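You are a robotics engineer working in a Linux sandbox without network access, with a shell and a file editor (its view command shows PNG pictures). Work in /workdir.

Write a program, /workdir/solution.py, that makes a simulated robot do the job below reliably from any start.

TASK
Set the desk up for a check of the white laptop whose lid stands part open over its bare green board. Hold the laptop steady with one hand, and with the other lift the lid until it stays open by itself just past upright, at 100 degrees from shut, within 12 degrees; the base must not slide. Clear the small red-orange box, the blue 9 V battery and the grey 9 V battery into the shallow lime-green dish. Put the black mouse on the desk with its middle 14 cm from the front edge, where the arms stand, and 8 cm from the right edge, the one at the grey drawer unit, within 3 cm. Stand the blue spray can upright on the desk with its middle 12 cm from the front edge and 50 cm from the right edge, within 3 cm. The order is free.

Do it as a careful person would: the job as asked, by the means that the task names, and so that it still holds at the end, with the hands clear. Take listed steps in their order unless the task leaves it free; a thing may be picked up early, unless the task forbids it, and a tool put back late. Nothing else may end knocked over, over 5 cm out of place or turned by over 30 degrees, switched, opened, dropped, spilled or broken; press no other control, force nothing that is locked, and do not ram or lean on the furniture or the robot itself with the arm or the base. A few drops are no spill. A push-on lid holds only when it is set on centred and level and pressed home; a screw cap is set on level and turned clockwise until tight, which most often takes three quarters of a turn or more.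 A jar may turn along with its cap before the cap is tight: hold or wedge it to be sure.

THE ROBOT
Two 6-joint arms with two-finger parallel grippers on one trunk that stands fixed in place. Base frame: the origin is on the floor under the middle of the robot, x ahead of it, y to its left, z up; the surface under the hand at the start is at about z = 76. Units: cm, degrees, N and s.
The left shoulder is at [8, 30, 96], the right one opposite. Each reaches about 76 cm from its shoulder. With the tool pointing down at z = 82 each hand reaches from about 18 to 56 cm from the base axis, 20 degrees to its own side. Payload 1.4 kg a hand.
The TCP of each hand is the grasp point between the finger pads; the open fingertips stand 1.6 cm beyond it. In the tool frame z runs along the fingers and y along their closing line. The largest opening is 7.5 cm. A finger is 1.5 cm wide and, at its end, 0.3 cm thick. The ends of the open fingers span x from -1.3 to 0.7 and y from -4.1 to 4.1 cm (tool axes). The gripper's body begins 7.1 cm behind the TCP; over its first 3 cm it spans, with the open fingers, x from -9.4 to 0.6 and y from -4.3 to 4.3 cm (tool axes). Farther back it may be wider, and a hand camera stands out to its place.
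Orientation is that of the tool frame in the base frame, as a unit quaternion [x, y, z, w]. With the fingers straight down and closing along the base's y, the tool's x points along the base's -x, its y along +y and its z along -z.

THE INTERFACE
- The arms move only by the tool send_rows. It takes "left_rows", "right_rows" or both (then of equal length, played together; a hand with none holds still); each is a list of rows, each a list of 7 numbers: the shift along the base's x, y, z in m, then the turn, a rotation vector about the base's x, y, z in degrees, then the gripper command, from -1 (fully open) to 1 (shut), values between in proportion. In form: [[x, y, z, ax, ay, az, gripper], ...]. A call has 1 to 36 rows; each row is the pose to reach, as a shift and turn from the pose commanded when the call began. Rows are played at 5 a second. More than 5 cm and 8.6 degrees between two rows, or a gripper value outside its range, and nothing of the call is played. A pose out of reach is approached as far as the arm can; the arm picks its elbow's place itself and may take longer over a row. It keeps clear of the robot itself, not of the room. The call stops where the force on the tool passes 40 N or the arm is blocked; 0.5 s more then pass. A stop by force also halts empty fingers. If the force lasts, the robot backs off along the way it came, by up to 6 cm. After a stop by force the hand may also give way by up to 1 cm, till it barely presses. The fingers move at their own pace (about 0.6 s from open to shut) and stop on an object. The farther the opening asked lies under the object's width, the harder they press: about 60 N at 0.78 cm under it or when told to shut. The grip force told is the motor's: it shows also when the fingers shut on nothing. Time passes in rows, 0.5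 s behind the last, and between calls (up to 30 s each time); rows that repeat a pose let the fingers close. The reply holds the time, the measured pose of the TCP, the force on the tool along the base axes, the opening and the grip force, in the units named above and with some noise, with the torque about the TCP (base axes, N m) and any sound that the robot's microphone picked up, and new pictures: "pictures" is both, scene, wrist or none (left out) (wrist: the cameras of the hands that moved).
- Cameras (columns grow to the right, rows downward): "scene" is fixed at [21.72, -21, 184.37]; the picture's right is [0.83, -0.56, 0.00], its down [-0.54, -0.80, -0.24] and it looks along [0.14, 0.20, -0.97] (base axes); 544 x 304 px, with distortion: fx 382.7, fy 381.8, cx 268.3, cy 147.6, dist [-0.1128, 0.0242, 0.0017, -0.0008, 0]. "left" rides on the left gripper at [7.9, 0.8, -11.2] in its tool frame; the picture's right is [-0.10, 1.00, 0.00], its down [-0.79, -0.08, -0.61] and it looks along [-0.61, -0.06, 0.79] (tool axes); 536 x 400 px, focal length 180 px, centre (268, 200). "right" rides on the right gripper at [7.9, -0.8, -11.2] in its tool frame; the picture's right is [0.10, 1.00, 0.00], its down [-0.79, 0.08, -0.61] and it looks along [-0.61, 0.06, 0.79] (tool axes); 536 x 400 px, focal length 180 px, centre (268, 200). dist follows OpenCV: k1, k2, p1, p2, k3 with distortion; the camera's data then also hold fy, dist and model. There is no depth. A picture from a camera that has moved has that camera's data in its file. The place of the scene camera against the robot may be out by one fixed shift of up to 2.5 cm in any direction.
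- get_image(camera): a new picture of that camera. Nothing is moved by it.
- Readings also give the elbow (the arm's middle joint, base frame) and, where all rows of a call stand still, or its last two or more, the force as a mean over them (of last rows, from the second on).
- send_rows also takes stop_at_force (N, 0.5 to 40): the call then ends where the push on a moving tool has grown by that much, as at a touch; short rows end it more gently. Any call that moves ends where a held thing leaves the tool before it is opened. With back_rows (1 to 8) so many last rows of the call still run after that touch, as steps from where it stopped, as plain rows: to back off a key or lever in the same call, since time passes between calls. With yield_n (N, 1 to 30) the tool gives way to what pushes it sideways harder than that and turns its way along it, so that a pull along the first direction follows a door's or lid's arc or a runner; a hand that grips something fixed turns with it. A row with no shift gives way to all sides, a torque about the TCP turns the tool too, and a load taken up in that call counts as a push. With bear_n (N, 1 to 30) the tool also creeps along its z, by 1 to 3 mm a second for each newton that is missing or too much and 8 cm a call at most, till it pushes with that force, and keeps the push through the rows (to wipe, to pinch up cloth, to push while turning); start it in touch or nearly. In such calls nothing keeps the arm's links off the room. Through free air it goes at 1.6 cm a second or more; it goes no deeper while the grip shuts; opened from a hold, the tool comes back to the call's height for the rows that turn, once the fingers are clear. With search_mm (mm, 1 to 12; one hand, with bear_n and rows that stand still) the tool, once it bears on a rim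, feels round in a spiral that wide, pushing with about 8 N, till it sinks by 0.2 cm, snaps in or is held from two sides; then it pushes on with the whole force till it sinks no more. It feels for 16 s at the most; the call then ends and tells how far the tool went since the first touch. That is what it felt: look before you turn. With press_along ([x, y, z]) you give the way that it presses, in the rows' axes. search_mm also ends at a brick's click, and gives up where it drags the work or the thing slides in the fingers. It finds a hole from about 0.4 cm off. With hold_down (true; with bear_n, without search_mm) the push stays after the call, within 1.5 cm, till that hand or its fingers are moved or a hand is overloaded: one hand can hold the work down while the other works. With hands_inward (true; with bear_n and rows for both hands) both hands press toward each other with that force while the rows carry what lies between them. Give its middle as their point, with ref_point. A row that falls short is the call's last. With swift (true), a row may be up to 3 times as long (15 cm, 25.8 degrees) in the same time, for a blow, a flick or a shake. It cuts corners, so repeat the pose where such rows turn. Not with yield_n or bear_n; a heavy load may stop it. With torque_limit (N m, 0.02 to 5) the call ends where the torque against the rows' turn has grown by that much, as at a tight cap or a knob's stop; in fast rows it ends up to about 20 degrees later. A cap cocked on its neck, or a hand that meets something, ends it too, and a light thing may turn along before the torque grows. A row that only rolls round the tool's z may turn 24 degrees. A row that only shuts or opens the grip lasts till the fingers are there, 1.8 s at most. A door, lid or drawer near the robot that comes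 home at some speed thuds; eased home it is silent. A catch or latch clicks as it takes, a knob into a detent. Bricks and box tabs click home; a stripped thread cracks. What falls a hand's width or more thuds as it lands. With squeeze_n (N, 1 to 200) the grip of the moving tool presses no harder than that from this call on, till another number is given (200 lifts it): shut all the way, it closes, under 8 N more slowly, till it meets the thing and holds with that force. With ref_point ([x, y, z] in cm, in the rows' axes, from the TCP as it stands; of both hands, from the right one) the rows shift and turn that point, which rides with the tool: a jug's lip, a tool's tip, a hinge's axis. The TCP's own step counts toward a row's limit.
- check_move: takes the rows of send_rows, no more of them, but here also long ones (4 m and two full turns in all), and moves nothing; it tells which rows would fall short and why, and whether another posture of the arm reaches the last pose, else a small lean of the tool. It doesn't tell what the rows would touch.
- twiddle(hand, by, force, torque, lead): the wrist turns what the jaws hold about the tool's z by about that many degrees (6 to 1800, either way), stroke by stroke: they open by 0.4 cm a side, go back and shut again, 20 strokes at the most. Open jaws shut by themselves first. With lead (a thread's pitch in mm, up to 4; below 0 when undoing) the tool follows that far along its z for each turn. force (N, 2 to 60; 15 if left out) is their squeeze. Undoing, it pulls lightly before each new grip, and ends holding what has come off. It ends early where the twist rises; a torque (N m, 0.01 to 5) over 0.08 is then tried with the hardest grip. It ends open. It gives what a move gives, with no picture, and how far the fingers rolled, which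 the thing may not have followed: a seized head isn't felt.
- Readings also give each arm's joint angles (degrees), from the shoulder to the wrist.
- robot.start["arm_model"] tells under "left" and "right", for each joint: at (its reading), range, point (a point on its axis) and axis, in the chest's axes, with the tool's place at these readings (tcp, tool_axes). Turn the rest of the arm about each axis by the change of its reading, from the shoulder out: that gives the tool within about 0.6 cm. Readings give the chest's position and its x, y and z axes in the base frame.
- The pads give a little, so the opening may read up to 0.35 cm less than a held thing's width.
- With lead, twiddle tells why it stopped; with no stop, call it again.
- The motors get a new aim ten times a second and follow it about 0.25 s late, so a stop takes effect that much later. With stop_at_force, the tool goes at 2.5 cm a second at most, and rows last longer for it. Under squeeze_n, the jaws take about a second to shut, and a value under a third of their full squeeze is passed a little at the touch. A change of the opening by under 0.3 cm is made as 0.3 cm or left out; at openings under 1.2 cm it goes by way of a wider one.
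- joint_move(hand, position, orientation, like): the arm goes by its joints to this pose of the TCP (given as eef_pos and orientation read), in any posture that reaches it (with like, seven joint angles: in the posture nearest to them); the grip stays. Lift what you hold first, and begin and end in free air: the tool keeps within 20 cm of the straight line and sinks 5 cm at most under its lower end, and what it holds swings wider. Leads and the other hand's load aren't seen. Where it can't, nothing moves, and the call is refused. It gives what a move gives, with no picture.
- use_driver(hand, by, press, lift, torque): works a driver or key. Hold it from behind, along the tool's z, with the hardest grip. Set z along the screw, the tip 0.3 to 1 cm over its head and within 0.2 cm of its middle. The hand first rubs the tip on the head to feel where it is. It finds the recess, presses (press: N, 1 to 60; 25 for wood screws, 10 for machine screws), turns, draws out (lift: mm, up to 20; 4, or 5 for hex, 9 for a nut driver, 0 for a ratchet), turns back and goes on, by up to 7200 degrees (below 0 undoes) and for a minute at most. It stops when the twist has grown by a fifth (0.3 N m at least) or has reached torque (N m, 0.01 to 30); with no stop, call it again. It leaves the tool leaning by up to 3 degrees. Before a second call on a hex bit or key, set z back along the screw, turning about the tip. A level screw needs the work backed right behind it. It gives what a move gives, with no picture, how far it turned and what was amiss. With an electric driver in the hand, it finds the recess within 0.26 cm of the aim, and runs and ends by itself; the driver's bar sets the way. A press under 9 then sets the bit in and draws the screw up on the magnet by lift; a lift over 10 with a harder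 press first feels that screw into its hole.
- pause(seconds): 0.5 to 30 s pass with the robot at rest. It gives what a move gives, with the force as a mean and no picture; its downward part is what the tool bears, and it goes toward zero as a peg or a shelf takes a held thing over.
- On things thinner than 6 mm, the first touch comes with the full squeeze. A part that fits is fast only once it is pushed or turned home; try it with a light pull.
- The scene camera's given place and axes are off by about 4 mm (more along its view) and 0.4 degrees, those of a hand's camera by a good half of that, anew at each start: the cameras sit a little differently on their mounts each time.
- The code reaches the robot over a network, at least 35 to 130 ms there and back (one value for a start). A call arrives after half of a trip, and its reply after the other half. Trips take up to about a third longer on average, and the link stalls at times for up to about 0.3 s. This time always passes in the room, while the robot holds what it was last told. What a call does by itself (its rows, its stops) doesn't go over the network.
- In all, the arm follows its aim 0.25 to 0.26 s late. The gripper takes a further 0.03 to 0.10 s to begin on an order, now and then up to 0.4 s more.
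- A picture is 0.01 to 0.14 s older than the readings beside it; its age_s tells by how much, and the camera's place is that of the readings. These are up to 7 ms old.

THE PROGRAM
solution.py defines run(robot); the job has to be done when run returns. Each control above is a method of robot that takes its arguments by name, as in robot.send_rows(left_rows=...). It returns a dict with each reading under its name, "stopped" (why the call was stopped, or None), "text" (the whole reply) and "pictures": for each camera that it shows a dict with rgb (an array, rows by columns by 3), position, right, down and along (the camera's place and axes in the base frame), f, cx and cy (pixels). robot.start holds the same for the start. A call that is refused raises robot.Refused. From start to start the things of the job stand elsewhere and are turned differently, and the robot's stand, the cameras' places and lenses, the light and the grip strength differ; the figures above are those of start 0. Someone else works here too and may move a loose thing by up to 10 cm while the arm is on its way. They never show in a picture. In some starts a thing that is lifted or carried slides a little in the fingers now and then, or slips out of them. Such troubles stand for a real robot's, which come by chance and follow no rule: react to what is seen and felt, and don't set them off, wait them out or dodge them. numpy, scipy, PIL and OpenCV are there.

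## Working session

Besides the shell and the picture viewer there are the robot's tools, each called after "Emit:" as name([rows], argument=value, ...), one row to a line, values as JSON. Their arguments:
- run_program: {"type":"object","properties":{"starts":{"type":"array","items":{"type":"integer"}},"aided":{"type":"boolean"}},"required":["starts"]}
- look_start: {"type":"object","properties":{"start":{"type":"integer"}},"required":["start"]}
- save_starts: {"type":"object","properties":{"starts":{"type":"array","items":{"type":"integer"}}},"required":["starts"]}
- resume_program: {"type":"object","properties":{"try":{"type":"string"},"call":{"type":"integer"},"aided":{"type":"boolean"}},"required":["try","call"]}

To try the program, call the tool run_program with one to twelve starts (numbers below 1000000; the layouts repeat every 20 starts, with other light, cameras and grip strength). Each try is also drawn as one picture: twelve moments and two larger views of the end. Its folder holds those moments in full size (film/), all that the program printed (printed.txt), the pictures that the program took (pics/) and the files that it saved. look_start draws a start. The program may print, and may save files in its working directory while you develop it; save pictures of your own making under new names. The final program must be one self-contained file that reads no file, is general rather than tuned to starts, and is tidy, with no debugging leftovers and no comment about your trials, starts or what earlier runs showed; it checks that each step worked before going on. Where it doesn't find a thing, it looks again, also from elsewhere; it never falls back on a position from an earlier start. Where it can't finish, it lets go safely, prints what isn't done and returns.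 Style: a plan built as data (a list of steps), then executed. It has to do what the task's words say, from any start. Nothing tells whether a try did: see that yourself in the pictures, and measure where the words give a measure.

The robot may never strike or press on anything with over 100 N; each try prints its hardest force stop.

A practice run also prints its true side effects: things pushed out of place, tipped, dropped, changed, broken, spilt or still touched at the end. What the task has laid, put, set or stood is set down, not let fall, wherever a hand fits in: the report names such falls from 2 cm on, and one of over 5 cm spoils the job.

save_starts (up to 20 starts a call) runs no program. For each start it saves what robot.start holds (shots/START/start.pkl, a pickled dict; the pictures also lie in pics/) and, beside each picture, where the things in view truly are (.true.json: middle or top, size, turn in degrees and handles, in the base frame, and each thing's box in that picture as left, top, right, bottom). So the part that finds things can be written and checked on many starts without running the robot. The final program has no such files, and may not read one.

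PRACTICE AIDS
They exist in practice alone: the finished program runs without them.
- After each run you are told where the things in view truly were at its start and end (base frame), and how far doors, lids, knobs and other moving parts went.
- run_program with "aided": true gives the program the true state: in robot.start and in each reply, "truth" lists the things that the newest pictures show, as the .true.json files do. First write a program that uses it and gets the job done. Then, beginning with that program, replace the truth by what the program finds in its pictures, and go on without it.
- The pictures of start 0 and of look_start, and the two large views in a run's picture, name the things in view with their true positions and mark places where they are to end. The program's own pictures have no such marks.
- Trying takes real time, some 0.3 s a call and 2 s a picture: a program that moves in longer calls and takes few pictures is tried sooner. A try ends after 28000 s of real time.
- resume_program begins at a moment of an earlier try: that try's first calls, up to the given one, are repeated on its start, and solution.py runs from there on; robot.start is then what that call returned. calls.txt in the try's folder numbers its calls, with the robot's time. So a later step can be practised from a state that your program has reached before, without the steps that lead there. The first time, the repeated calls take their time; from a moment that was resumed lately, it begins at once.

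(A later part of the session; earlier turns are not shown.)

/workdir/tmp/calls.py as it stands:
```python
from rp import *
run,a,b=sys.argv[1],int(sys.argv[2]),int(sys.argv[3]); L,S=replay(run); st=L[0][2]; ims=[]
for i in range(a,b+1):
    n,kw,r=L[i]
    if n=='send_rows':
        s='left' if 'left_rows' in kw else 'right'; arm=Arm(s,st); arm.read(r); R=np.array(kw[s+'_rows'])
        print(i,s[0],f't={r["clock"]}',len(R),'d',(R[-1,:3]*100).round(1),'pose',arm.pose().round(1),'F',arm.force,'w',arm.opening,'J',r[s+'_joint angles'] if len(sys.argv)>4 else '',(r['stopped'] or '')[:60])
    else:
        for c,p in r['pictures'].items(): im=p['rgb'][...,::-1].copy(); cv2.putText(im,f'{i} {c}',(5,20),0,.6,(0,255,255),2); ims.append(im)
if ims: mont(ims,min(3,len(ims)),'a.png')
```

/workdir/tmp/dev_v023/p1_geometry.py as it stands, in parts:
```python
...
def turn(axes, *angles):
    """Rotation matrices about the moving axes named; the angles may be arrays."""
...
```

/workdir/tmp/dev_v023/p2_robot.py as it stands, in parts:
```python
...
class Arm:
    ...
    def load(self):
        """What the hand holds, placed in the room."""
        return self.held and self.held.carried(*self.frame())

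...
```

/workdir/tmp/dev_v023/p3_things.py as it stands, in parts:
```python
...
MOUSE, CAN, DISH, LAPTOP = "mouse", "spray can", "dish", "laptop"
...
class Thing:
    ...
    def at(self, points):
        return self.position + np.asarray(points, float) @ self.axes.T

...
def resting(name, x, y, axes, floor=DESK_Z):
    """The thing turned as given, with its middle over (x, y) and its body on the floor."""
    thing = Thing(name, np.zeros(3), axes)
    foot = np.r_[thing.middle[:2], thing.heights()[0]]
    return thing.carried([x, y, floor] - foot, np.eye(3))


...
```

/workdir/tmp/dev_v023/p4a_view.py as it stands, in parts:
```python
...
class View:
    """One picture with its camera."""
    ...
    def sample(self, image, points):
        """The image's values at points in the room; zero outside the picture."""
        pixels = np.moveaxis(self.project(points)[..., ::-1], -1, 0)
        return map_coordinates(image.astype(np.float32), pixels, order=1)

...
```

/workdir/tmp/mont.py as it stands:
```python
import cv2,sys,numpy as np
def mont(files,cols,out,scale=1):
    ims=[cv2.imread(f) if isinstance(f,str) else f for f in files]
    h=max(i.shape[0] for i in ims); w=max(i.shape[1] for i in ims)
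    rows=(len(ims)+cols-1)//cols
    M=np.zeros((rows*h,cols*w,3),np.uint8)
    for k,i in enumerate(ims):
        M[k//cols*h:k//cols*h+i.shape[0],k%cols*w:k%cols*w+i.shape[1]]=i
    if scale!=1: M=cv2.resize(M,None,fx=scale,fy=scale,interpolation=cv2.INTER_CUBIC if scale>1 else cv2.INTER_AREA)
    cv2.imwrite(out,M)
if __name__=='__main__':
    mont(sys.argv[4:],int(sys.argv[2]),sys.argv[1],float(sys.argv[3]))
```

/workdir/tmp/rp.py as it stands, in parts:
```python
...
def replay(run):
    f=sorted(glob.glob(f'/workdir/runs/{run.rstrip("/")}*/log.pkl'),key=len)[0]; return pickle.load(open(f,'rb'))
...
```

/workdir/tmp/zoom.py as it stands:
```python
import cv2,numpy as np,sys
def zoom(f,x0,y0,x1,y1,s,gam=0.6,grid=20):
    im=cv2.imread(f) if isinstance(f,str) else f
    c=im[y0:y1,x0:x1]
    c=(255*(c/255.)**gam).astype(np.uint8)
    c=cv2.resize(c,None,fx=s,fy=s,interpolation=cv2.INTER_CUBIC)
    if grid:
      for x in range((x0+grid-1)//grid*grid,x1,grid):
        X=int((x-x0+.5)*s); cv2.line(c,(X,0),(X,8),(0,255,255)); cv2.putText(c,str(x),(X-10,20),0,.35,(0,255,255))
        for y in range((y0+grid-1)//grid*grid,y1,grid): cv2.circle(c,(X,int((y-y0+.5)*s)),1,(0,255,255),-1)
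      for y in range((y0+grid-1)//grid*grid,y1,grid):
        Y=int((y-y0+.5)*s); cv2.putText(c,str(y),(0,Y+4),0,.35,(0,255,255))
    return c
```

Emit:
run_program(starts=[53,55,57,61], aided=true)

```text
start 53: the program ran to its end; ended at 300 s after 188 calls; force stops 0; side effects: none; picture: runs/024_start53/film.png
truly, at the start (base frame, cm): opened laptop middle [56.7, -14.3, 76.9], turned -100.0 degrees; laptop lid middle [61.1, -15.1, 85.7], turned to 55.0 degrees (shut 0.0, open 130.0); wireless mouse middle [23.5, -18.5, 77.5], turned 168.0 degrees; bare desk edge top [32.5, 36.0, 76.0], turned -90.0 degrees; small orange box middle [30.9, 15.5, 77.2], turned -104.0 degrees; green parts dish middle [33.2, 1.7, 76.9], turned 125.0 degrees; 9 V battery middle [45.6, 14.6, 78.4], turned -55.0 degrees; 9 V battery middle [38.2, -11.8, 78.4], turned 56.0 degrees; contact cleaner can middle [47.3, 21.7, 81.3], turned -162.0 degrees; spray button middle [48.3, 22.5, 87.7], slid to -0.0 (shut 0.0, open 0.2); touchpad bracket middle [59.8, 40.2, 76.2], turned -94.0 degrees; old toothbrush middle [61.0, 20.7, 77.3], turned 37.0 degrees; keyboard ribbon middle [66.8, 26.5, 77.2], its own corners [[61.8, 27.8, 76.5], [61.8, 25.4, 76.9], [71.8, 25.1, 77.0], [72.0, 27.5, 77.0]], 100% lying open; laptop fan middle [54.9, -4.8, 77.2], turned to 0.0 degrees (shut 0.0, open 360.0); woven work mat middle [72.3, 25.0, 76.1], turned -92.0 degrees; laptop top case middle [73.3, 27.9, 76.8], turned -93.0 degrees
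truly, at the end (base frame, cm): opened laptop middle [56.7, -14.2, 76.9], turned -100.0 degrees; laptop lid middle [67.1, -16.1, 87.1], turned to 96.0 degrees (shut 0.0, open 130.0); wireless mouse middle [34.0, -25.8, 77.5], turned 168.0 degrees; bare desk edge top [32.5, 36.0, 76.0], turned -90.0 degrees; small orange box middle [31.2, 4.6, 77.6], turned -60.0 degrees; green parts dish middle [33.2, 1.7, 76.9], turned 125.0 degrees; 9 V battery middle [35.3, -1.5, 78.8], turned -50.0 degrees; 9 V battery middle [33.3, 1.7, 78.8], turned 130.0 degrees; contact cleaner can middle [32.1, 16.5, 81.3], turned -156.0 degrees; spray button middle [33.0, 17.4, 87.7], slid to -0.0 (shut 0.0, open 0.2); touchpad bracket middle [59.8, 40.2, 76.2], turned -94.0 degrees; old toothbrush middle [61.0, 20.7, 77.3], turned 37.0 degrees; keyboard ribbon middle [66.8, 26.5, 77.2], its own corners [[61.8, 27.8, 76.5], [61.8, 25.4, 76.9], [71.8, 25.1, 77.0], [72.0, 27.5, 77.0]], 100% lying open; laptop fan middle [54.9, -4.7, 77.2], turned to -0.0 degrees (shut 0.0, open 360.0)
truly, parts that move: laptop lid turns from 0 (shut) to 130 (open) degrees: 55 at the start, 54.8 to 96 on the way, 96 at the end; spray button slides from 0 (shut) to 2 (open) mm: -0 at the start, -0 to -0 on the way, -0 at the end; laptop fan turns from 0 (shut) to 360 (open) degrees: 0 at the start, 0 to 0 on the way, -0 at the end; tape roll turns from 0 (shut) to 360 (open) degrees: -0 at the start, -0 to -0 on the way, -0 at the end
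END [188 t=299.8] real 376s

start 55: the program ran to its end; ended at 352 s after 225 calls; force stops 0; side effects: none; picture: runs/024_start55/film.png
truly, at the start (base frame, cm): opened laptop middle [56.7, -14.3, 76.9], turned -100.0 degrees; laptop lid middle [61.1, -15.1, 85.7], turned to 55.0 degrees (shut 0.0, open 130.0); wireless mouse middle [23.6, -10.1, 77.5], turned 9.0 degrees; bare desk edge top [32.5, 36.0, 76.0], turned -90.0 degrees; small orange box middle [42.4, 12.3, 77.2], turned 53.0 degrees; green parts dish middle [31.4, 0.7, 76.9], turned 178.0 degrees; 9 V battery middle [50.1, 4.6, 78.4], turned 39.0 degrees; 9 V battery middle [41.5, -16.2, 78.4], turned -32.0 degrees; contact cleaner can middle [49.1, 17.7, 81.3], turned 63.0 degrees; spray button middle [48.9, 16.5, 87.7], slid to -0.0 (shut 0.0, open 0.2); old toothbrush middle [61.0, 20.7, 77.3], turned 37.0 degrees; touchpad bracket middle [59.8, 40.2, 76.2], turned -94.0 degrees; keyboard ribbon middle [66.8, 26.5, 77.2], its own corners [[61.8, 27.8, 76.5], [61.8, 25.4, 76.9], [71.8, 25.1, 77.0], [72.0, 27.5, 77.0]], 100% lying open; laptop fan middle [54.9, -4.8, 77.2], turned to 0.0 degrees (shut 0.0, open 360.0); woven work mat middle [72.3, 25.0, 76.1], turned -92.0 degrees; laptop top case middle [73.3, 27.9, 76.8], turned -93.0 degrees
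truly, at the end (base frame, cm): opened laptop middle [56.6, -14.2, 76.9], turned -101.0 degrees; laptop lid middle [67.3, -16.2, 87.1], turned to 97.9 degrees (shut 0.0, open 130.0); wireless mouse middle [34.2, -26.0, 77.5], turned 9.0 degrees; bare desk edge top [32.5, 36.0, 76.0], turned -90.0 degrees; small orange box middle [27.2, 0.5, 77.6], turned 169.0 degrees; green parts dish middle [31.4, 0.7, 76.9], turned 178.0 degrees; 9 V battery middle [31.5, 0.0, 78.8], turned 35.0 degrees; 9 V battery middle [35.2, 0.9, 78.8], turned -5.0 degrees; contact cleaner can middle [32.1, 15.5, 81.3], turned 53.0 degrees; spray button middle [31.7, 14.3, 87.7], slid to -0.0 (shut 0.0, open 0.2); touchpad bracket middle [59.8, 40.2, 76.2], turned -94.0 degrees; old toothbrush middle [61.0, 20.7, 77.3], turned 37.0 degrees; keyboard ribbon middle [66.8, 26.5, 77.2], its own corners [[61.8, 27.8, 76.5], [61.8, 25.4, 76.9], [71.8, 25.1, 77.0], [72.0, 27.5, 77.0]], 100% lying open
truly, parts that move: laptop lid turns from 0 (shut) to 130 (open) degrees: 55 at the start, 54.8 to 97.9 on the way, 97.9 at the end; spray button slides from 0 (shut) to 2 (open) mm: -0 at the start, -0 to -0 on the way, -0 at the end; laptop fan turns from 0 (shut) to 360 (open) degrees: 0 at the start, 0 to 0 on the way, -0 at the end; tape roll turns from 0 (shut) to 360 (open) degrees: -0 at the start, -0 to -0 on the way, -0 at the end
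END [225 t=351.9] real 455s

start 57: the program ran to its end; ended at 317 s after 199 calls; force stops 0; side effects: none; picture: runs/024_start57/film.png
truly, at the start (base frame, cm): opened laptop middle [56.7, -9.3, 76.9], turned -100.0 degrees; laptop lid middle [61.1, -10.1, 85.7], turned to 55.0 degrees (shut 0.0, open 130.0); wireless mouse middle [36.0, -13.7, 77.5], turned -39.0 degrees; bare desk edge top [32.5, 41.0, 76.0], turned -90.0 degrees; small orange box middle [37.0, 21.4, 77.2], turned -37.0 degrees; green parts dish middle [25.4, 1.0, 76.9], turned 84.0 degrees; 9 V battery middle [51.2, 13.4, 78.4], turned -59.0 degrees; 9 V battery middle [42.3, -10.8, 78.4], turned -86.0 degrees; contact cleaner can middle [48.9, 24.1, 81.3], turned -6.0 degrees; spray button middle [47.7, 23.8, 87.7], slid to -0.0 (shut 0.0, open 0.2); old toothbrush middle [61.0, 25.7, 77.3], turned 37.0 degrees; touchpad bracket middle [59.8, 45.2, 76.2], turned -94.0 degrees; keyboard ribbon middle [66.8, 31.5, 77.2], its own corners [[61.8, 32.8, 76.5], [61.8, 30.4, 76.9], [71.8, 30.1, 77.0], [72.0, 32.5, 77.0]], 100% lying open; woven work mat middle [72.3, 30.0, 76.1], turned -92.0 degrees; laptop top case middle [73.3, 32.9, 76.8], turned -93.0 degrees; laptop fan middle [54.9, 0.2, 77.2], turned to 0.0 degrees (shut 0.0, open 360.0)
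truly, at the end (base frame, cm): opened laptop middle [56.7, -9.3, 76.9], turned -100.0 degrees; laptop lid middle [67.4, -11.2, 87.1], turned to 98.1 degrees (shut 0.0, open 130.0); wireless mouse middle [34.3, -21.1, 77.5], turned -39.0 degrees; bare desk edge top [32.5, 41.0, 76.0], turned -90.0 degrees; small orange box middle [23.4, -2.1, 77.6], turned -12.0 degrees; green parts dish middle [23.8, 1.3, 76.9], turned 83.0 degrees; 9 V battery middle [24.3, 4.9, 78.8], turned -170.0 degrees; 9 V battery middle [25.2, 1.7, 78.8], turned 5.0 degrees; contact cleaner can middle [33.0, 20.2, 81.3], turned -1.0 degrees; spray button middle [31.8, 19.8, 87.7], slid to -0.0 (shut 0.0, open 0.2); old toothbrush middle [61.0, 25.7, 77.3], turned 37.0 degrees; touchpad bracket middle [59.8, 45.2, 76.2], turned -94.0 degrees; keyboard ribbon middle [66.8, 31.5, 77.2], its own corners [[61.8, 32.8, 76.5], [61.8, 30.4, 76.9], [71.8, 30.1, 77.0], [72.0, 32.5, 77.0]], 100% lying open
truly, parts that move: laptop lid turns from 0 (shut) to 130 (open) degrees: 55 at the start, 54.8 to 98.1 on the way, 98.1 at the end; spray button slides from 0 (shut) to 2 (open) mm: -0 at the start, -0 to -0 on the way, -0 at the end; laptop fan turns from 0 (shut) to 360 (open) degrees: 0 at the start, 0 to 0 on the way, 0 at the end; top grey unit drawer slides from 0 (shut) to 365 (open) mm: 0 at the start, 0 to 0 on the way, 0 at the end; tape roll turns from 0 (shut) to 360 (open) degrees: -0 at the start, -0 to -0 on the way, -0 at the end
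END [199 t=316.7] real 401s

start 61: the program ran to its end; ended at 359 s after 220 calls; force stops 0; side effects: none; picture: runs/024_start61/film.png
truly, at the start (base frame, cm): opened laptop middle [61.7, -9.3, 76.9], turned -100.0 degrees; laptop lid middle [66.1, -10.1, 85.7], turned to 55.0 degrees (shut 0.0, open 130.0); wireless mouse middle [29.7, -18.9, 77.5], turned -171.0 degrees; bare desk edge top [37.5, 41.0, 76.0], turned -90.0 degrees; small orange box middle [36.6, 13.8, 77.2], turned -135.0 degrees; green parts dish middle [34.8, 0.8, 76.9], turned -104.0 degrees; 9 V battery middle [59.3, 17.0, 78.4], turned 99.0 degrees; 9 V battery middle [47.0, -4.3, 78.4], turned -114.0 degrees; contact cleaner can middle [52.8, 27.8, 81.3], turned -30.0 degrees; spray button middle [51.6, 28.0, 87.7], slid to -0.0 (shut 0.0, open 0.2); old toothbrush middle [66.0, 25.7, 77.3], turned 37.0 degrees; touchpad bracket middle [64.8, 45.2, 76.2], turned -94.0 degrees; keyboard ribbon middle [71.8, 31.5, 77.2], its own corners [[66.8, 32.8, 76.5], [66.8, 30.4, 76.9], [76.8, 30.1, 77.0], [77.0, 32.5, 77.0]], 100% lying open; laptop fan middle [59.9, 0.2, 77.2], turned to 0.0 degrees (shut 0.0, open 360.0); woven work mat middle [77.3, 30.0, 76.1], turned -92.0 degrees; laptop top case middle [78.3, 32.9, 76.8], turned -93.0 degrees
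truly, at the end (base frame, cm): opened laptop middle [61.6, -9.2, 76.9], turned -100.0 degrees; laptop lid middle [72.2, -11.2, 87.1], turned to 97.3 degrees (shut 0.0, open 130.0); wireless mouse middle [38.7, -21.3, 77.5], turned -172.0 degrees; bare desk edge top [37.5, 41.0, 76.0], turned -90.0 degrees; small orange box middle [36.2, 4.4, 77.6], turned -106.0 degrees; green parts dish middle [34.8, 0.8, 76.9], turned -104.0 degrees; 9 V battery middle [32.9, 2.6, 78.8], turned 90.0 degrees; 9 V battery middle [34.2, -1.6, 78.8], turned -111.0 degrees; contact cleaner can middle [37.2, 20.3, 81.3], turned -36.0 degrees; spray button middle [36.1, 20.7, 87.7], slid to -0.0 (shut 0.0, open 0.2); touchpad bracket middle [64.8, 45.2, 76.2], turned -94.0 degrees; old toothbrush middle [66.0, 25.7, 77.3], turned 37.0 degrees
truly, parts that move: laptop lid turns from 0 (shut) to 130 (open) degrees: 55 at the start, 54.8 to 97.3 on the way, 97.3 at the end; spray button slides from 0 (shut) to 2 (open) mm: -0 at the start, -0 to -0 on the way, -0 at the end; laptop fan turns from 0 (shut) to 360 (open) degrees: 0 at the start, 0 to 0 on the way, -0 at the end; tape roll turns from 0 (shut) to 360 (open) degrees: -0 at the start, -0 to -0 on the way, -0 at the end
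Trouble: the fingers shut to 1.7 cm on the blue battery, not 2.6
END [220 t=359.3] real 453s
```

```bash
cd /workdir; grep -v "align\|  grip" runs/024_start57/debug.txt | sed -n '1,75p' | grep -v "load.*shift \[0. 0. 0.\]" | cut -c1-175; ls runs/023_start53/pics | tail -24 | grep png
```

```text
desk Desk(corner=array([ 20.5 , -29.18,  76.  ]), yaw=np.float64(-0.5)) shift [-0.26  0.86 -0.  ] [(array([0.17, 0.48, 0.4 ]), array([-0.11, -1.57, -0.59])), (array([ 0.17, -0
[  5 t=  9.7] look 3  | lapt 56.6,-9.4 -10 lid 54 (e -0.1,-0.1 0) | dish 25.9,0.9 -95 (e 0.5,-0.1 1) | spra 48.7,24.2 -168 (e -0.2,0.1 18) | mous 36.4,-13.7 -45 (e 0.4,-0.0 -6
Step: put the red-orange box into the dish
[  7 t= 21.2] look 1  | red- 37.3,21.4 -35 (e 0.3,-0.0 2)  0.1s
[  9 t= 24.9] look 1  | red- 37.4,21.4 -40 (e 0.4,0.0 -3)  0.1s
[ 11 t= 28.8]   lower left [  37.5   21.6   78.3 -130.   -10.     0. ] from [-0.12  0.01] miss [-0.02 -0.03  0.04 -0.04 -0.04  0.04] calls 1 F [-1.5  0.8  2.1]
[ 12 t= 31.8]   jaws left 0 -> 2.32
[ 13 t= 31.8]   load red- shift [ 0.06  0.08 -0.  ] model-true [ 0.4 -0.2 -0. ] bottom -0.1 w 2.32
[ 15 t= 33.7]   load red- shift [-0.  -0.  -0.1] model-true [ 0.5 -0.2 -0. ] bottom 3.7 w 2.32
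[ 17 t= 36.1]   load red- shift [-0.  -0.  -0.1] model-true [ 0.5 -0.1 -0. ] bottom 3.9 w 2.32
[ 19 t= 38.1]   load red- shift [-0.  -0.  -0.2] model-true [ 0.5 -0.1 -0. ] bottom 3.6 w 2.32
[ 23 t= 42.0] look 1  | dish 26.1,1.3 -90 (e 0.7,0.3 6)  0.1s
[ 25 t= 44.0] look 1  | dish 25.7,1.1 -98 (e 0.3,0.1 -2)  0.1s
[ 27 t= 45.9] look 1  | dish 25.8,1.0 -96 (e 0.4,0.0 -0)  0.1s
[ 29 t= 47.6]   load red- shift [-0.  -0.  -0.1] model-true [ 0.4 -0.1 -0. ] bottom 3.7 w 2.32
[ 29 t= 47.6] look 1  | dish 25.8,1.0 -96 (e 0.4,-0.0 -0)  0.1s
[ 31 t= 50.9]   lower left [ 25.6  -2.3  78.5 -99.9 -10.2   0.3] from [ 0.1  -0.09] miss [-0.04 -0.11  0.21 -0.02  0.26  0.03] calls 1 F [-0.1  1.5  2.7]
[ 32 t= 52.7]   jaws left 5.7 -> 5.73
[ 38 t= 60.7] look 3  | lapt 56.6,-9.4 -10 lid 54 (e -0.1,-0.1 0) | dish 24.4,1.1 -96 (e 0.6,-0.2 1) | spra 48.8,24.0 -168 (e -0.1,-0.1 18) | mous 36.5,-13.8 -50 (e 0.5,-0.1 -
Step: put the blue battery into the dish
[ 40 t= 72.0] look 1  | blue 51.5,13.3 -45 (e 0.3,-0.1 14)  0.1s
[ 42 t= 75.4] look 1  | blue 51.4,13.2 -70 (e 0.2,-0.2 -11)  0.1s
[ 44 t= 78.7] look 1  | blue 51.4,13.3 -55 (e 0.2,-0.1 4)  0.1s
[ 46 t= 81.4] look 1  | blue 51.4,13.2 -40 (e 0.2,-0.2 19)  0.1s
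[ 48 t= 84.1] look 1  | blue 51.4,13.2 -70 (e 0.2,-0.2 -11)  0.1s
[ 51 t= 90.7]   lower left [51.1 13.1 78.7 20.  10.   0. ] from [-0.12  0.06] miss [-0.25  0.01 -0.35 -0.2  -0.18  0.47] calls 2 F [-5.1  1.4  0.5]
[ 52 t= 93.9]   jaws left 0 -> 2.6
[ 53 t= 93.9]   load blue shift [-0.38 -0.14  0.  ] model-true [ 0.5  0.4 -0.1] bottom -0.1 w 2.6
[ 56 t= 96.8]   load blue shift [-0.  -0.  -0.1] model-true [ 0.1  0.2 -0.1] bottom 3.5 w 2.6
[ 62 t=103.1] look 1  | dish 24.3,1.1 -98 (e 0.5,-0.2 -0)  0.1s
[ 64 t=105.1]   load blue shift [-0.  -0.  -0.1] model-true [ 0.5  0.2 -0.1] bottom 4.0 w 2.6
[ 64 t=105.1] look 1  | dish 24.3,1.2 -98 (e 0.5,-0.1 -0)  0.1s
[ 66 t=107.0]   load blue shift [-0.  -0.  -0.2] model-true [ 0.4  0.1 -0.1] bottom 4.0 w 2.6
[ 66 t=107.0] look 1  | dish 24.3,1.1 -98 (e 0.5,-0.2 -0)  0.1s
[ 68 t=109.0]   load blue shift [-0.  -0.  -0.3] model-true [ 0.5  0.  -0. ] bottom 4.1 w 2.6
[ 68 t=109.0] look 1  | dish 24.1,1.1 -98 (e 0.3,-0.2 -0)  0.2s
[ 70 t=111.0]   load blue shift [-0.  -0.  -0.3] model-true [ 0.5 -0.1 -0.1] bottom 3.9 w 2.6
[ 70 t=111.0] look 1  | dish 24.2,1.1 -99 (e 0.4,-0.2 -2)  0.1s
[ 72 t=114.4]   lower left [ 24.8   5.1  78.6 -84.8   9.8   0.3] from [-0.07 -0.01] miss [-0.08 -0.07  0.22 -0.31  0.3  -0.07] calls 1 F [ 1.  -0.5  0.8]
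[ 73 t=116.2]   jaws left 4.8 -> 4.78
[ 79 t=123.4] look 3  | lapt 56.6,-9.4 -10 lid 54 (e -0.1,-0.1 0) | dish 24.3,1.2 -98 (e 0.5,-0.1 -0) | spra 48.8,24.0 -168 (e -0.1,-0.1 18) | mous 36.5,-13.8 -50 (e 0.5,-0.1 
Step: put the grey battery into the dish
[ 81 t=134.5] look 1  | grey 42.6,-11.0 -75 (e 0.3,-0.2 11)  0.1s
[ 83 t=137.7] look 1  | grey 42.6,-11.0 -90 (e 0.3,-0.2 -4)  0.1s
[ 85 t=140.9] look 1  | grey 42.5,-11.0 -85 (e 0.2,-0.2 1)  0.1s
[ 88 t=146.8]   lower right [ 42.2 -11.   78.7   5.   10.    0. ] from [-0.09  0.19] miss [ 0.11 -0.06 -0.   -0.13  0.36 -0.02] calls 2 F [-0.5 -0.1  2. ]
[ 89 t=149.8]   jaws right 0 -> 2.58
[ 90 t=149.8]   load grey shift [ 0.1   0.01 -0.  ] model-true [ 0.2 -0.1  0. ] bottom 0.0 w 2.58
[ 92 t=151.7]   load grey shift [-0.  -0.  -1.2] model-true [ 0.4 -0.1  1.3] bottom 3.2 w 2.58
[ 94 t=153.2]   load grey shift [-0.  -0.  -0.1] model-true [ 0.3 -0.1  0. ] bottom 3.7 w 2.58
[ 96 t=155.6]   load grey shift [-0. -0. -0.] model-true [ 0.2 -0.   0.1] bottom 3.8 w 2.58
[ 96 t=155.6] look 1  | dish 24.2,1.4 -98 (e 0.4,0.1 -0)  0.1s
[ 98 t=157.6]   load grey shift [-0.  -0.  -0.1] model-true [ 0.2 -0.1  0.1] bottom 3.6 w 2.58
[ 98 t=157.6] look 1  | dish 24.2,1.2 -98 (e 0.4,-0.1 -0)  0.1s
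[100 t=159.6]   load grey shift [-0.  -0.  -0.2] model-true [ 0.2 -0.1  0.1] bottom 3.6 w 2.58
[100 t=159.6] look 1  | dish 24.3,1.4 -99 (e 0.5,0.1 -2)  0.1s
[102 t=161.3]   load grey shift [-0.  -0.  -0.6] model-true [ 0.3 -0.2  0.2] bottom 3.7 w 2.58
[102 t=161.3] look 1  | dish 24.3,1.3 -98 (e 0.5,-0.0 -0)  0.1s
[104 t=163.1]   load grey shift [-0.  -0.  -0.2] model-true [ 0.2 -0.3  0.1] bottom 3.6 w 2.58
[104 t=163.1] look 1  | dish 24.4,1.3 -98 (e 0.6,0.0 -0)  0.1s
[106 t=164.9]   load grey shift [-0.  -0.  -0.5] model-true [ 0.2 -0.3  0. ] bottom 3.9 w 2.58
[106 t=164.9] look 1  | dish 24.3,1.2 -98 (e 0.5,-0.1 -0)  0.0s
[108 t=168.2]   lower right [25.6  1.2 79.7 95.4 10.2 -0.2] from [-0.05  0.12] miss [-0.06 -0.21  0.5  -0.12 -0.52  0.61] calls 1 F [-0.4  0.3  4.9]
[109 t=170.4]   jaws right 6.0 -> 5.98
[115 t=177.7] look 3  | lapt 56.6,-9.4 -10 lid 54 (e -0.1,-0.1 0) | dish 24.3,1.4 -96 (e 0.5,0.1 1) | spra 49.1,24.0 -168 (e 0.2,-0.1 18) | mous 36.4,-13.7 -45 (e 0.4,-0.0 -6)
Step: stand the mouse 14 cm from the front edge and 8 cm from the right edge
[117 t=185.0] look 1  | mous 36.3,-13.9 -40 (e 0.3,-0.2 -1)  0.1s
[119 t=188.1] look 1  | mous 36.3,-13.9 -40 (e 0.3,-0.2 -1)  0.1s
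218_scene.png
219_left.png
220_right.png
225_left.png
227_left.png
237_scene.png
239_scene.png
241_scene.png
243_scene.png
254_scene.png
255_left.png
256_right.png
```

```bash
cd /workdir/tmp; python3 calls.py 024_start57 28 38 j | cut -c1-220; python3 - <<'E'
from rp import *
L,S=replay('024_start57')
for i in range(26,40):
    for x in L[i][2].get('truth') or []:
        if x['name'] in('green parts dish','small orange box'): print(i,x['name'][:12],x['centre'],x.get('yaw'),end=' | ')
    print()
E
```

```text
28 l t=47.6 4 d [-1.4 -2.7 -0. ] pose [ 24.5  -3.   81.7 -99.2 -10.2   1.8] F [-2.3  7.6  0.5] w 2.32 J [67.2, 46.4, 0.0, 79.6, 61.8, 96.9, -31.7] 
30 l t=49.0 2 d [0.5 0.  0.4] pose [ 24.8  -2.9  81.8 -99.1 -10.1   2. ] F [-0.8  0.4 -1.2] w 2.32 J [66.8, 46.4, 0.0, 79.6, 61.6, 96.9, -32.0] 
31 l t=50.9 6 d [-0.4  0.3 -4.1] pose [ 24.7  -3.   78.5 -99.2  -9.8   1.9] F [-0.1  1.5  2.7] w 2.32 J [67.0, 49.3, 0.0, 82.2, 55.8, 96.8, -32.0] 
32 l t=52.7 5 d [0. 0. 0.] pose [ 24.7  -2.9  78.5 -99.2  -9.9   1.8] F [-1.2  3.5  1.4] w 5.73 J [67.0, 49.4, 0.0, 82.2, 55.9, 96.8, -32.0] 
33 l t=54.5 6 d [ 0.4 -0.2  4.7] pose [ 24.7  -2.7  81.7 -99.2 -10.6   1.5] F [-0.4 -1.9 -2.2] w 5.73 J [66.8, 46.4, 0.0, 79.7, 62.1, 96.9, -32.0] 
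34 l t=56.7 8 d [-0.1  0.1  9.5] pose [ 24.7  -2.6  91.2 -99.3 -10.7   1.4] F [ 0.6 -0.7 -2.4] w 5.73 J [66.8, 41.0, 0.0, 67.0, 80.3, 97.0, -32.1] 
35 l t=60.7 17 d [ 6.7 36.7  8. ] pose [ 31.4  33.8  99.8 -57.3  29.2   0.5] F [-2.8 -3.5 -3.4] w 5.73 J [-17.7, -9.2, 0.0, 109.0, 71.4, 62.0, -72.7] 
26 small orange [26.3, 0.3, 80.8] -13.0 | 26 green parts  [25.4, 1.0, 76.9] 84.0 | 
27 small orange [26.3, 0.3, 80.8] -13.0 | 27 green parts  [25.4, 1.0, 76.9] 84.0 | 
28 small orange [25.0, -2.4, 80.9] -10.0 | 28 green parts  [25.4, 1.0, 76.9] 84.0 | 
29 small orange [25.0, -2.4, 80.9] -10.0 | 29 green parts  [25.4, 1.0, 76.9] 84.0 | 
30 small orange [25.0, -2.5, 80.8] -10.0 | 30 green parts  [25.4, 1.0, 76.9] 84.0 | 
31 small orange [25.0, -2.4, 77.6] -10.0 | 31 green parts  [25.4, 1.0, 76.9] 84.0 | 
32 small orange [23.4, -2.1, 77.6] -12.0 | 32 green parts  [23.8, 1.3, 76.9] 83.0 | 
33 small orange [23.4, -2.1, 77.6] -12.0 | 33 green parts  [23.8, 1.3, 76.9] 83.0 | 
34 small orange [23.4, -2.1, 77.6] -12.0 | 34 green parts  [23.8, 1.3, 76.9] 83.0 | 
35 small orange [23.4, -2.1, 77.6] -12.0 | 35 green parts  [23.8, 1.3, 76.9] 83.0 | 
36 small orange [23.4, -2.1, 77.6] -12.0 | 36 green parts  [23.8, 1.3, 76.9] 83.0 | 
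37 small orange [23.4, -2.1, 77.6] -12.0 | 37 green parts  [23.8, 1.3, 76.9] 83.0 | 
38 small orange [23.4, -2.1, 77.6] -12.0 | 38 green parts  [23.8, 1.3, 76.9] 83.0 | 
39 small orange [23.4, -2.1, 77.6] -12.0 | 39 green parts  [23.8, 1.3, 76.9] 83.0 | 
```

View /workdir/tmp/a.png

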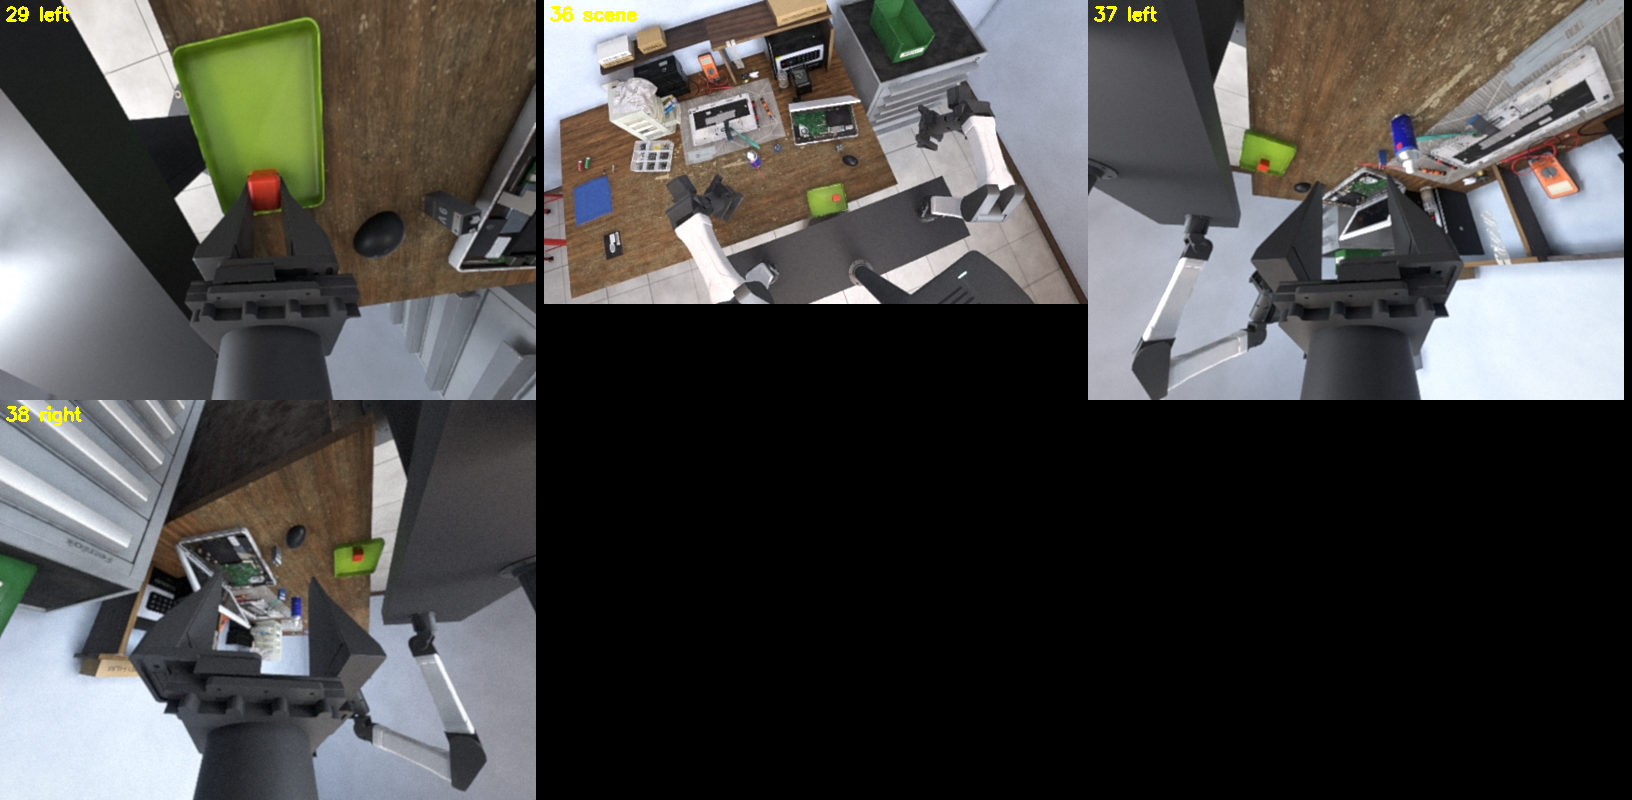

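```bash
cd /workdir/tmp; python3 - <<'E'
from ds import *
import json
from mont import mont
d='/workdir/runs/023_start53/pics/'
def view(n):
    j=json.load(open(d+n+'.json')); j['rgb']=cv2.imread(d+n+'.png')[...,::-1]; v=View(j); v.rgb=j['rgb']; return v
lap=resting(LAPTOP,56.7,-14.3,turn('Z',-10))
xs,ys=np.meshgrid(np.arange(-13,6,.05),np.arange(17,-17,-.05),indexing='ij')
P=lap.at(np.stack([xs,ys,0*xs+1.5],-1))[::-1]
ims=[];ref=None
for n in ('218_scene','237_scene','239_scene','241_scene','243_scene','254_scene'):
    v=view(n); im=np.uint8(np.dstack([v.sample(v.rgb[...,c],P) for c in (2,1,0)]))
    g=np.float32(im.mean(-1))
    if ref is None: ref=g
    out=[]
    for (a,b,c,e) in ((180,340,30,130),(200,340,300,420),(200,340,560,660)):
        f=cv2.matchTemplate(g[a-30:b+30,c-25:e+18],ref[a:b,c:e],cv2.TM_CCOEFF_NORMED); i,j=np.unravel_index(f.argmax(),f.shape); out.append((round(-(i-30)*.05,2),round(-(j-25)*.05,2),round(float(f.max()),2)))
    print(n,[tuple(map(float,o)) for o in out])
    cv2.putText(im,n,(5,20),0,.6,(0,255,255),2); ims.append(cv2.resize(im,None,fx=.75,fy=.75))
mont(ims,3,'a.png')
E
```

```text
218_scene [(0.0, 0.0, 1.0), (0.0, 0.0, 1.0), (0.0, 0.0, 1.0)]
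237_scene [(-1.5, 1.25, 0.26), (0.55, -0.1, 0.95), (0.85, 0.9, 0.83)]
239_scene [(-1.5, 1.25, 0.26), (0.55, -0.1, 0.94), (0.85, 0.65, 0.83)]
241_scene [(-1.5, 1.25, 0.26), (0.55, -0.1, 0.94), (0.85, 0.55, 0.8)]
243_scene [(-1.5, 1.25, 0.25), (0.55, -0.1, 0.94), (0.85, 0.8, 0.78)]
254_scene [(0.15, -0.15, 0.96), (0.55, -0.1, 0.95), (0.9, -0.1, 0.96)]
```

View /workdir/tmp/a.png

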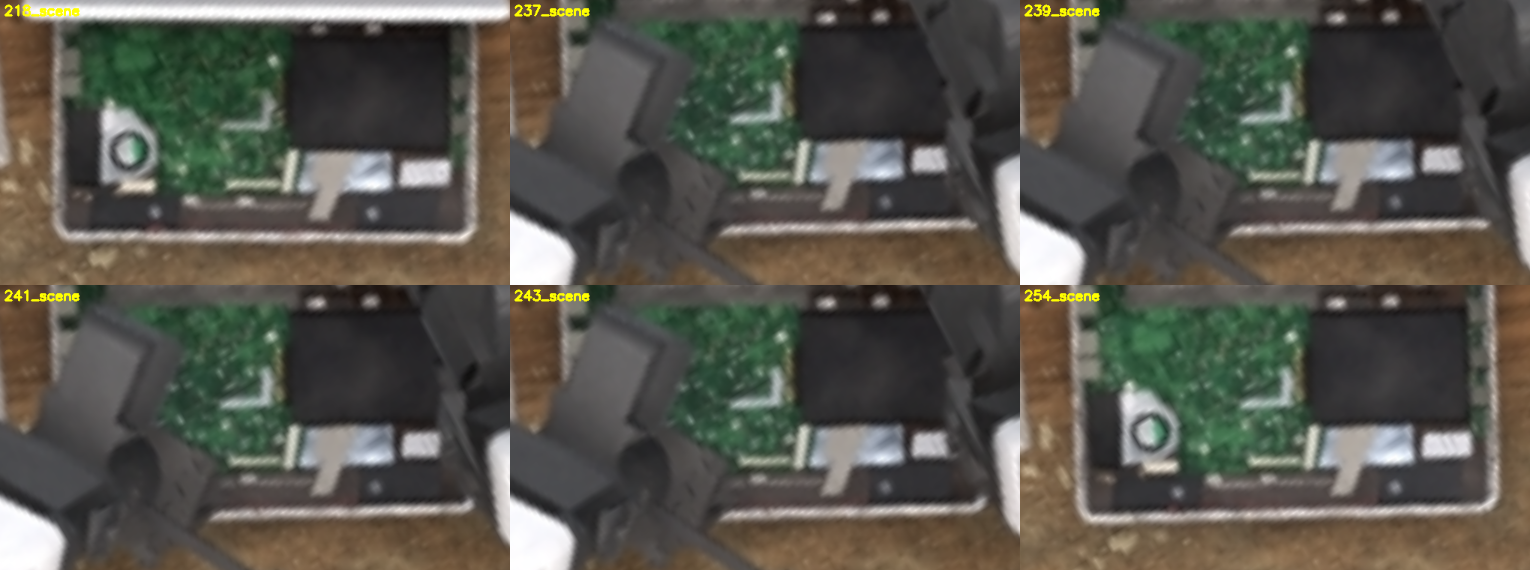

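```bash
cd /workdir; ls; ls dev tmp | head -80; wc -l dev/*.py; cat build.sh
```

```text
__pycache__
build.sh
dev
pics
runs
shots
solution.py
start0
tmp
dev:
base0.py
debug.py
p1_geometry.py
p2_robot.py
p3_things.py
p4a_view.py
p4b_find.py
p4c_eyes.py
p5_motion.py
p6_grips.py
p7_job.py
spy.py
x_data.py
x_lid.py
x_lid2.py
x_lid3.py
x_probe.py

tmp:
P0.pkl
a.png
all.pkl
b.png
calls.py
cl.py
close.pkl
dev_v009
dev_v018
dev_v019
dev_v020
dev_v023
ds.py
e1.py
e2.py
e20.py
e21.py
e22.py
e23.py
e24.py
e25.py
e3.py
ed.py
ed2.py
fail_0:101_grey.pkl
fail_14:101_mous.pkl
fail_16:101_red-.pkl
fail_18:101_grey.pkl
fail_6:101_red-.pkl
flt.py
fric.py
fric2.py
held.py
m10.py
m11.py
m12.py
m13.py
m14.py
m15.py
m16.py
m17.py
m18.py
m3.py
m4.py
m5.py
m6.py
m7.py
m8.py
m9.py
meas.py
meas2.py
mont.py
o1.py
o1.txt
o11_0.txt
o11_1.txt
o11_10.txt
o11_11.txt
o11_12.txt
o11_13.txt
   27 dev/base0.py
  103 dev/debug.py
  140 dev/p1_geometry.py
  187 dev/p2_robot.py
  136 dev/p3_things.py
  173 dev/p4a_view.py
  235 dev/p4b_find.py
  139 dev/p4c_eyes.py
  203 dev/p5_motion.py
  207 dev/p6_grips.py
  363 dev/p7_job.py
   11 dev/spy.py
   10 dev/x_data.py
   38 dev/x_lid.py
   14 dev/x_lid2.py
   13 dev/x_lid3.py
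   19 dev/x_probe.py
 2018 total
#!/bin/bash
# build.sh [debug] : assembles solution.py
cd /workdir
cat dev/p[1-7]*.py > solution.py
if [ "$1" = debug ]; then cat dev/debug.py >> solution.py; [ -n "$2" ] && echo "$2" >> solution.py; fi
python3 -m py_compile solution.py && wc -l solution.py
```

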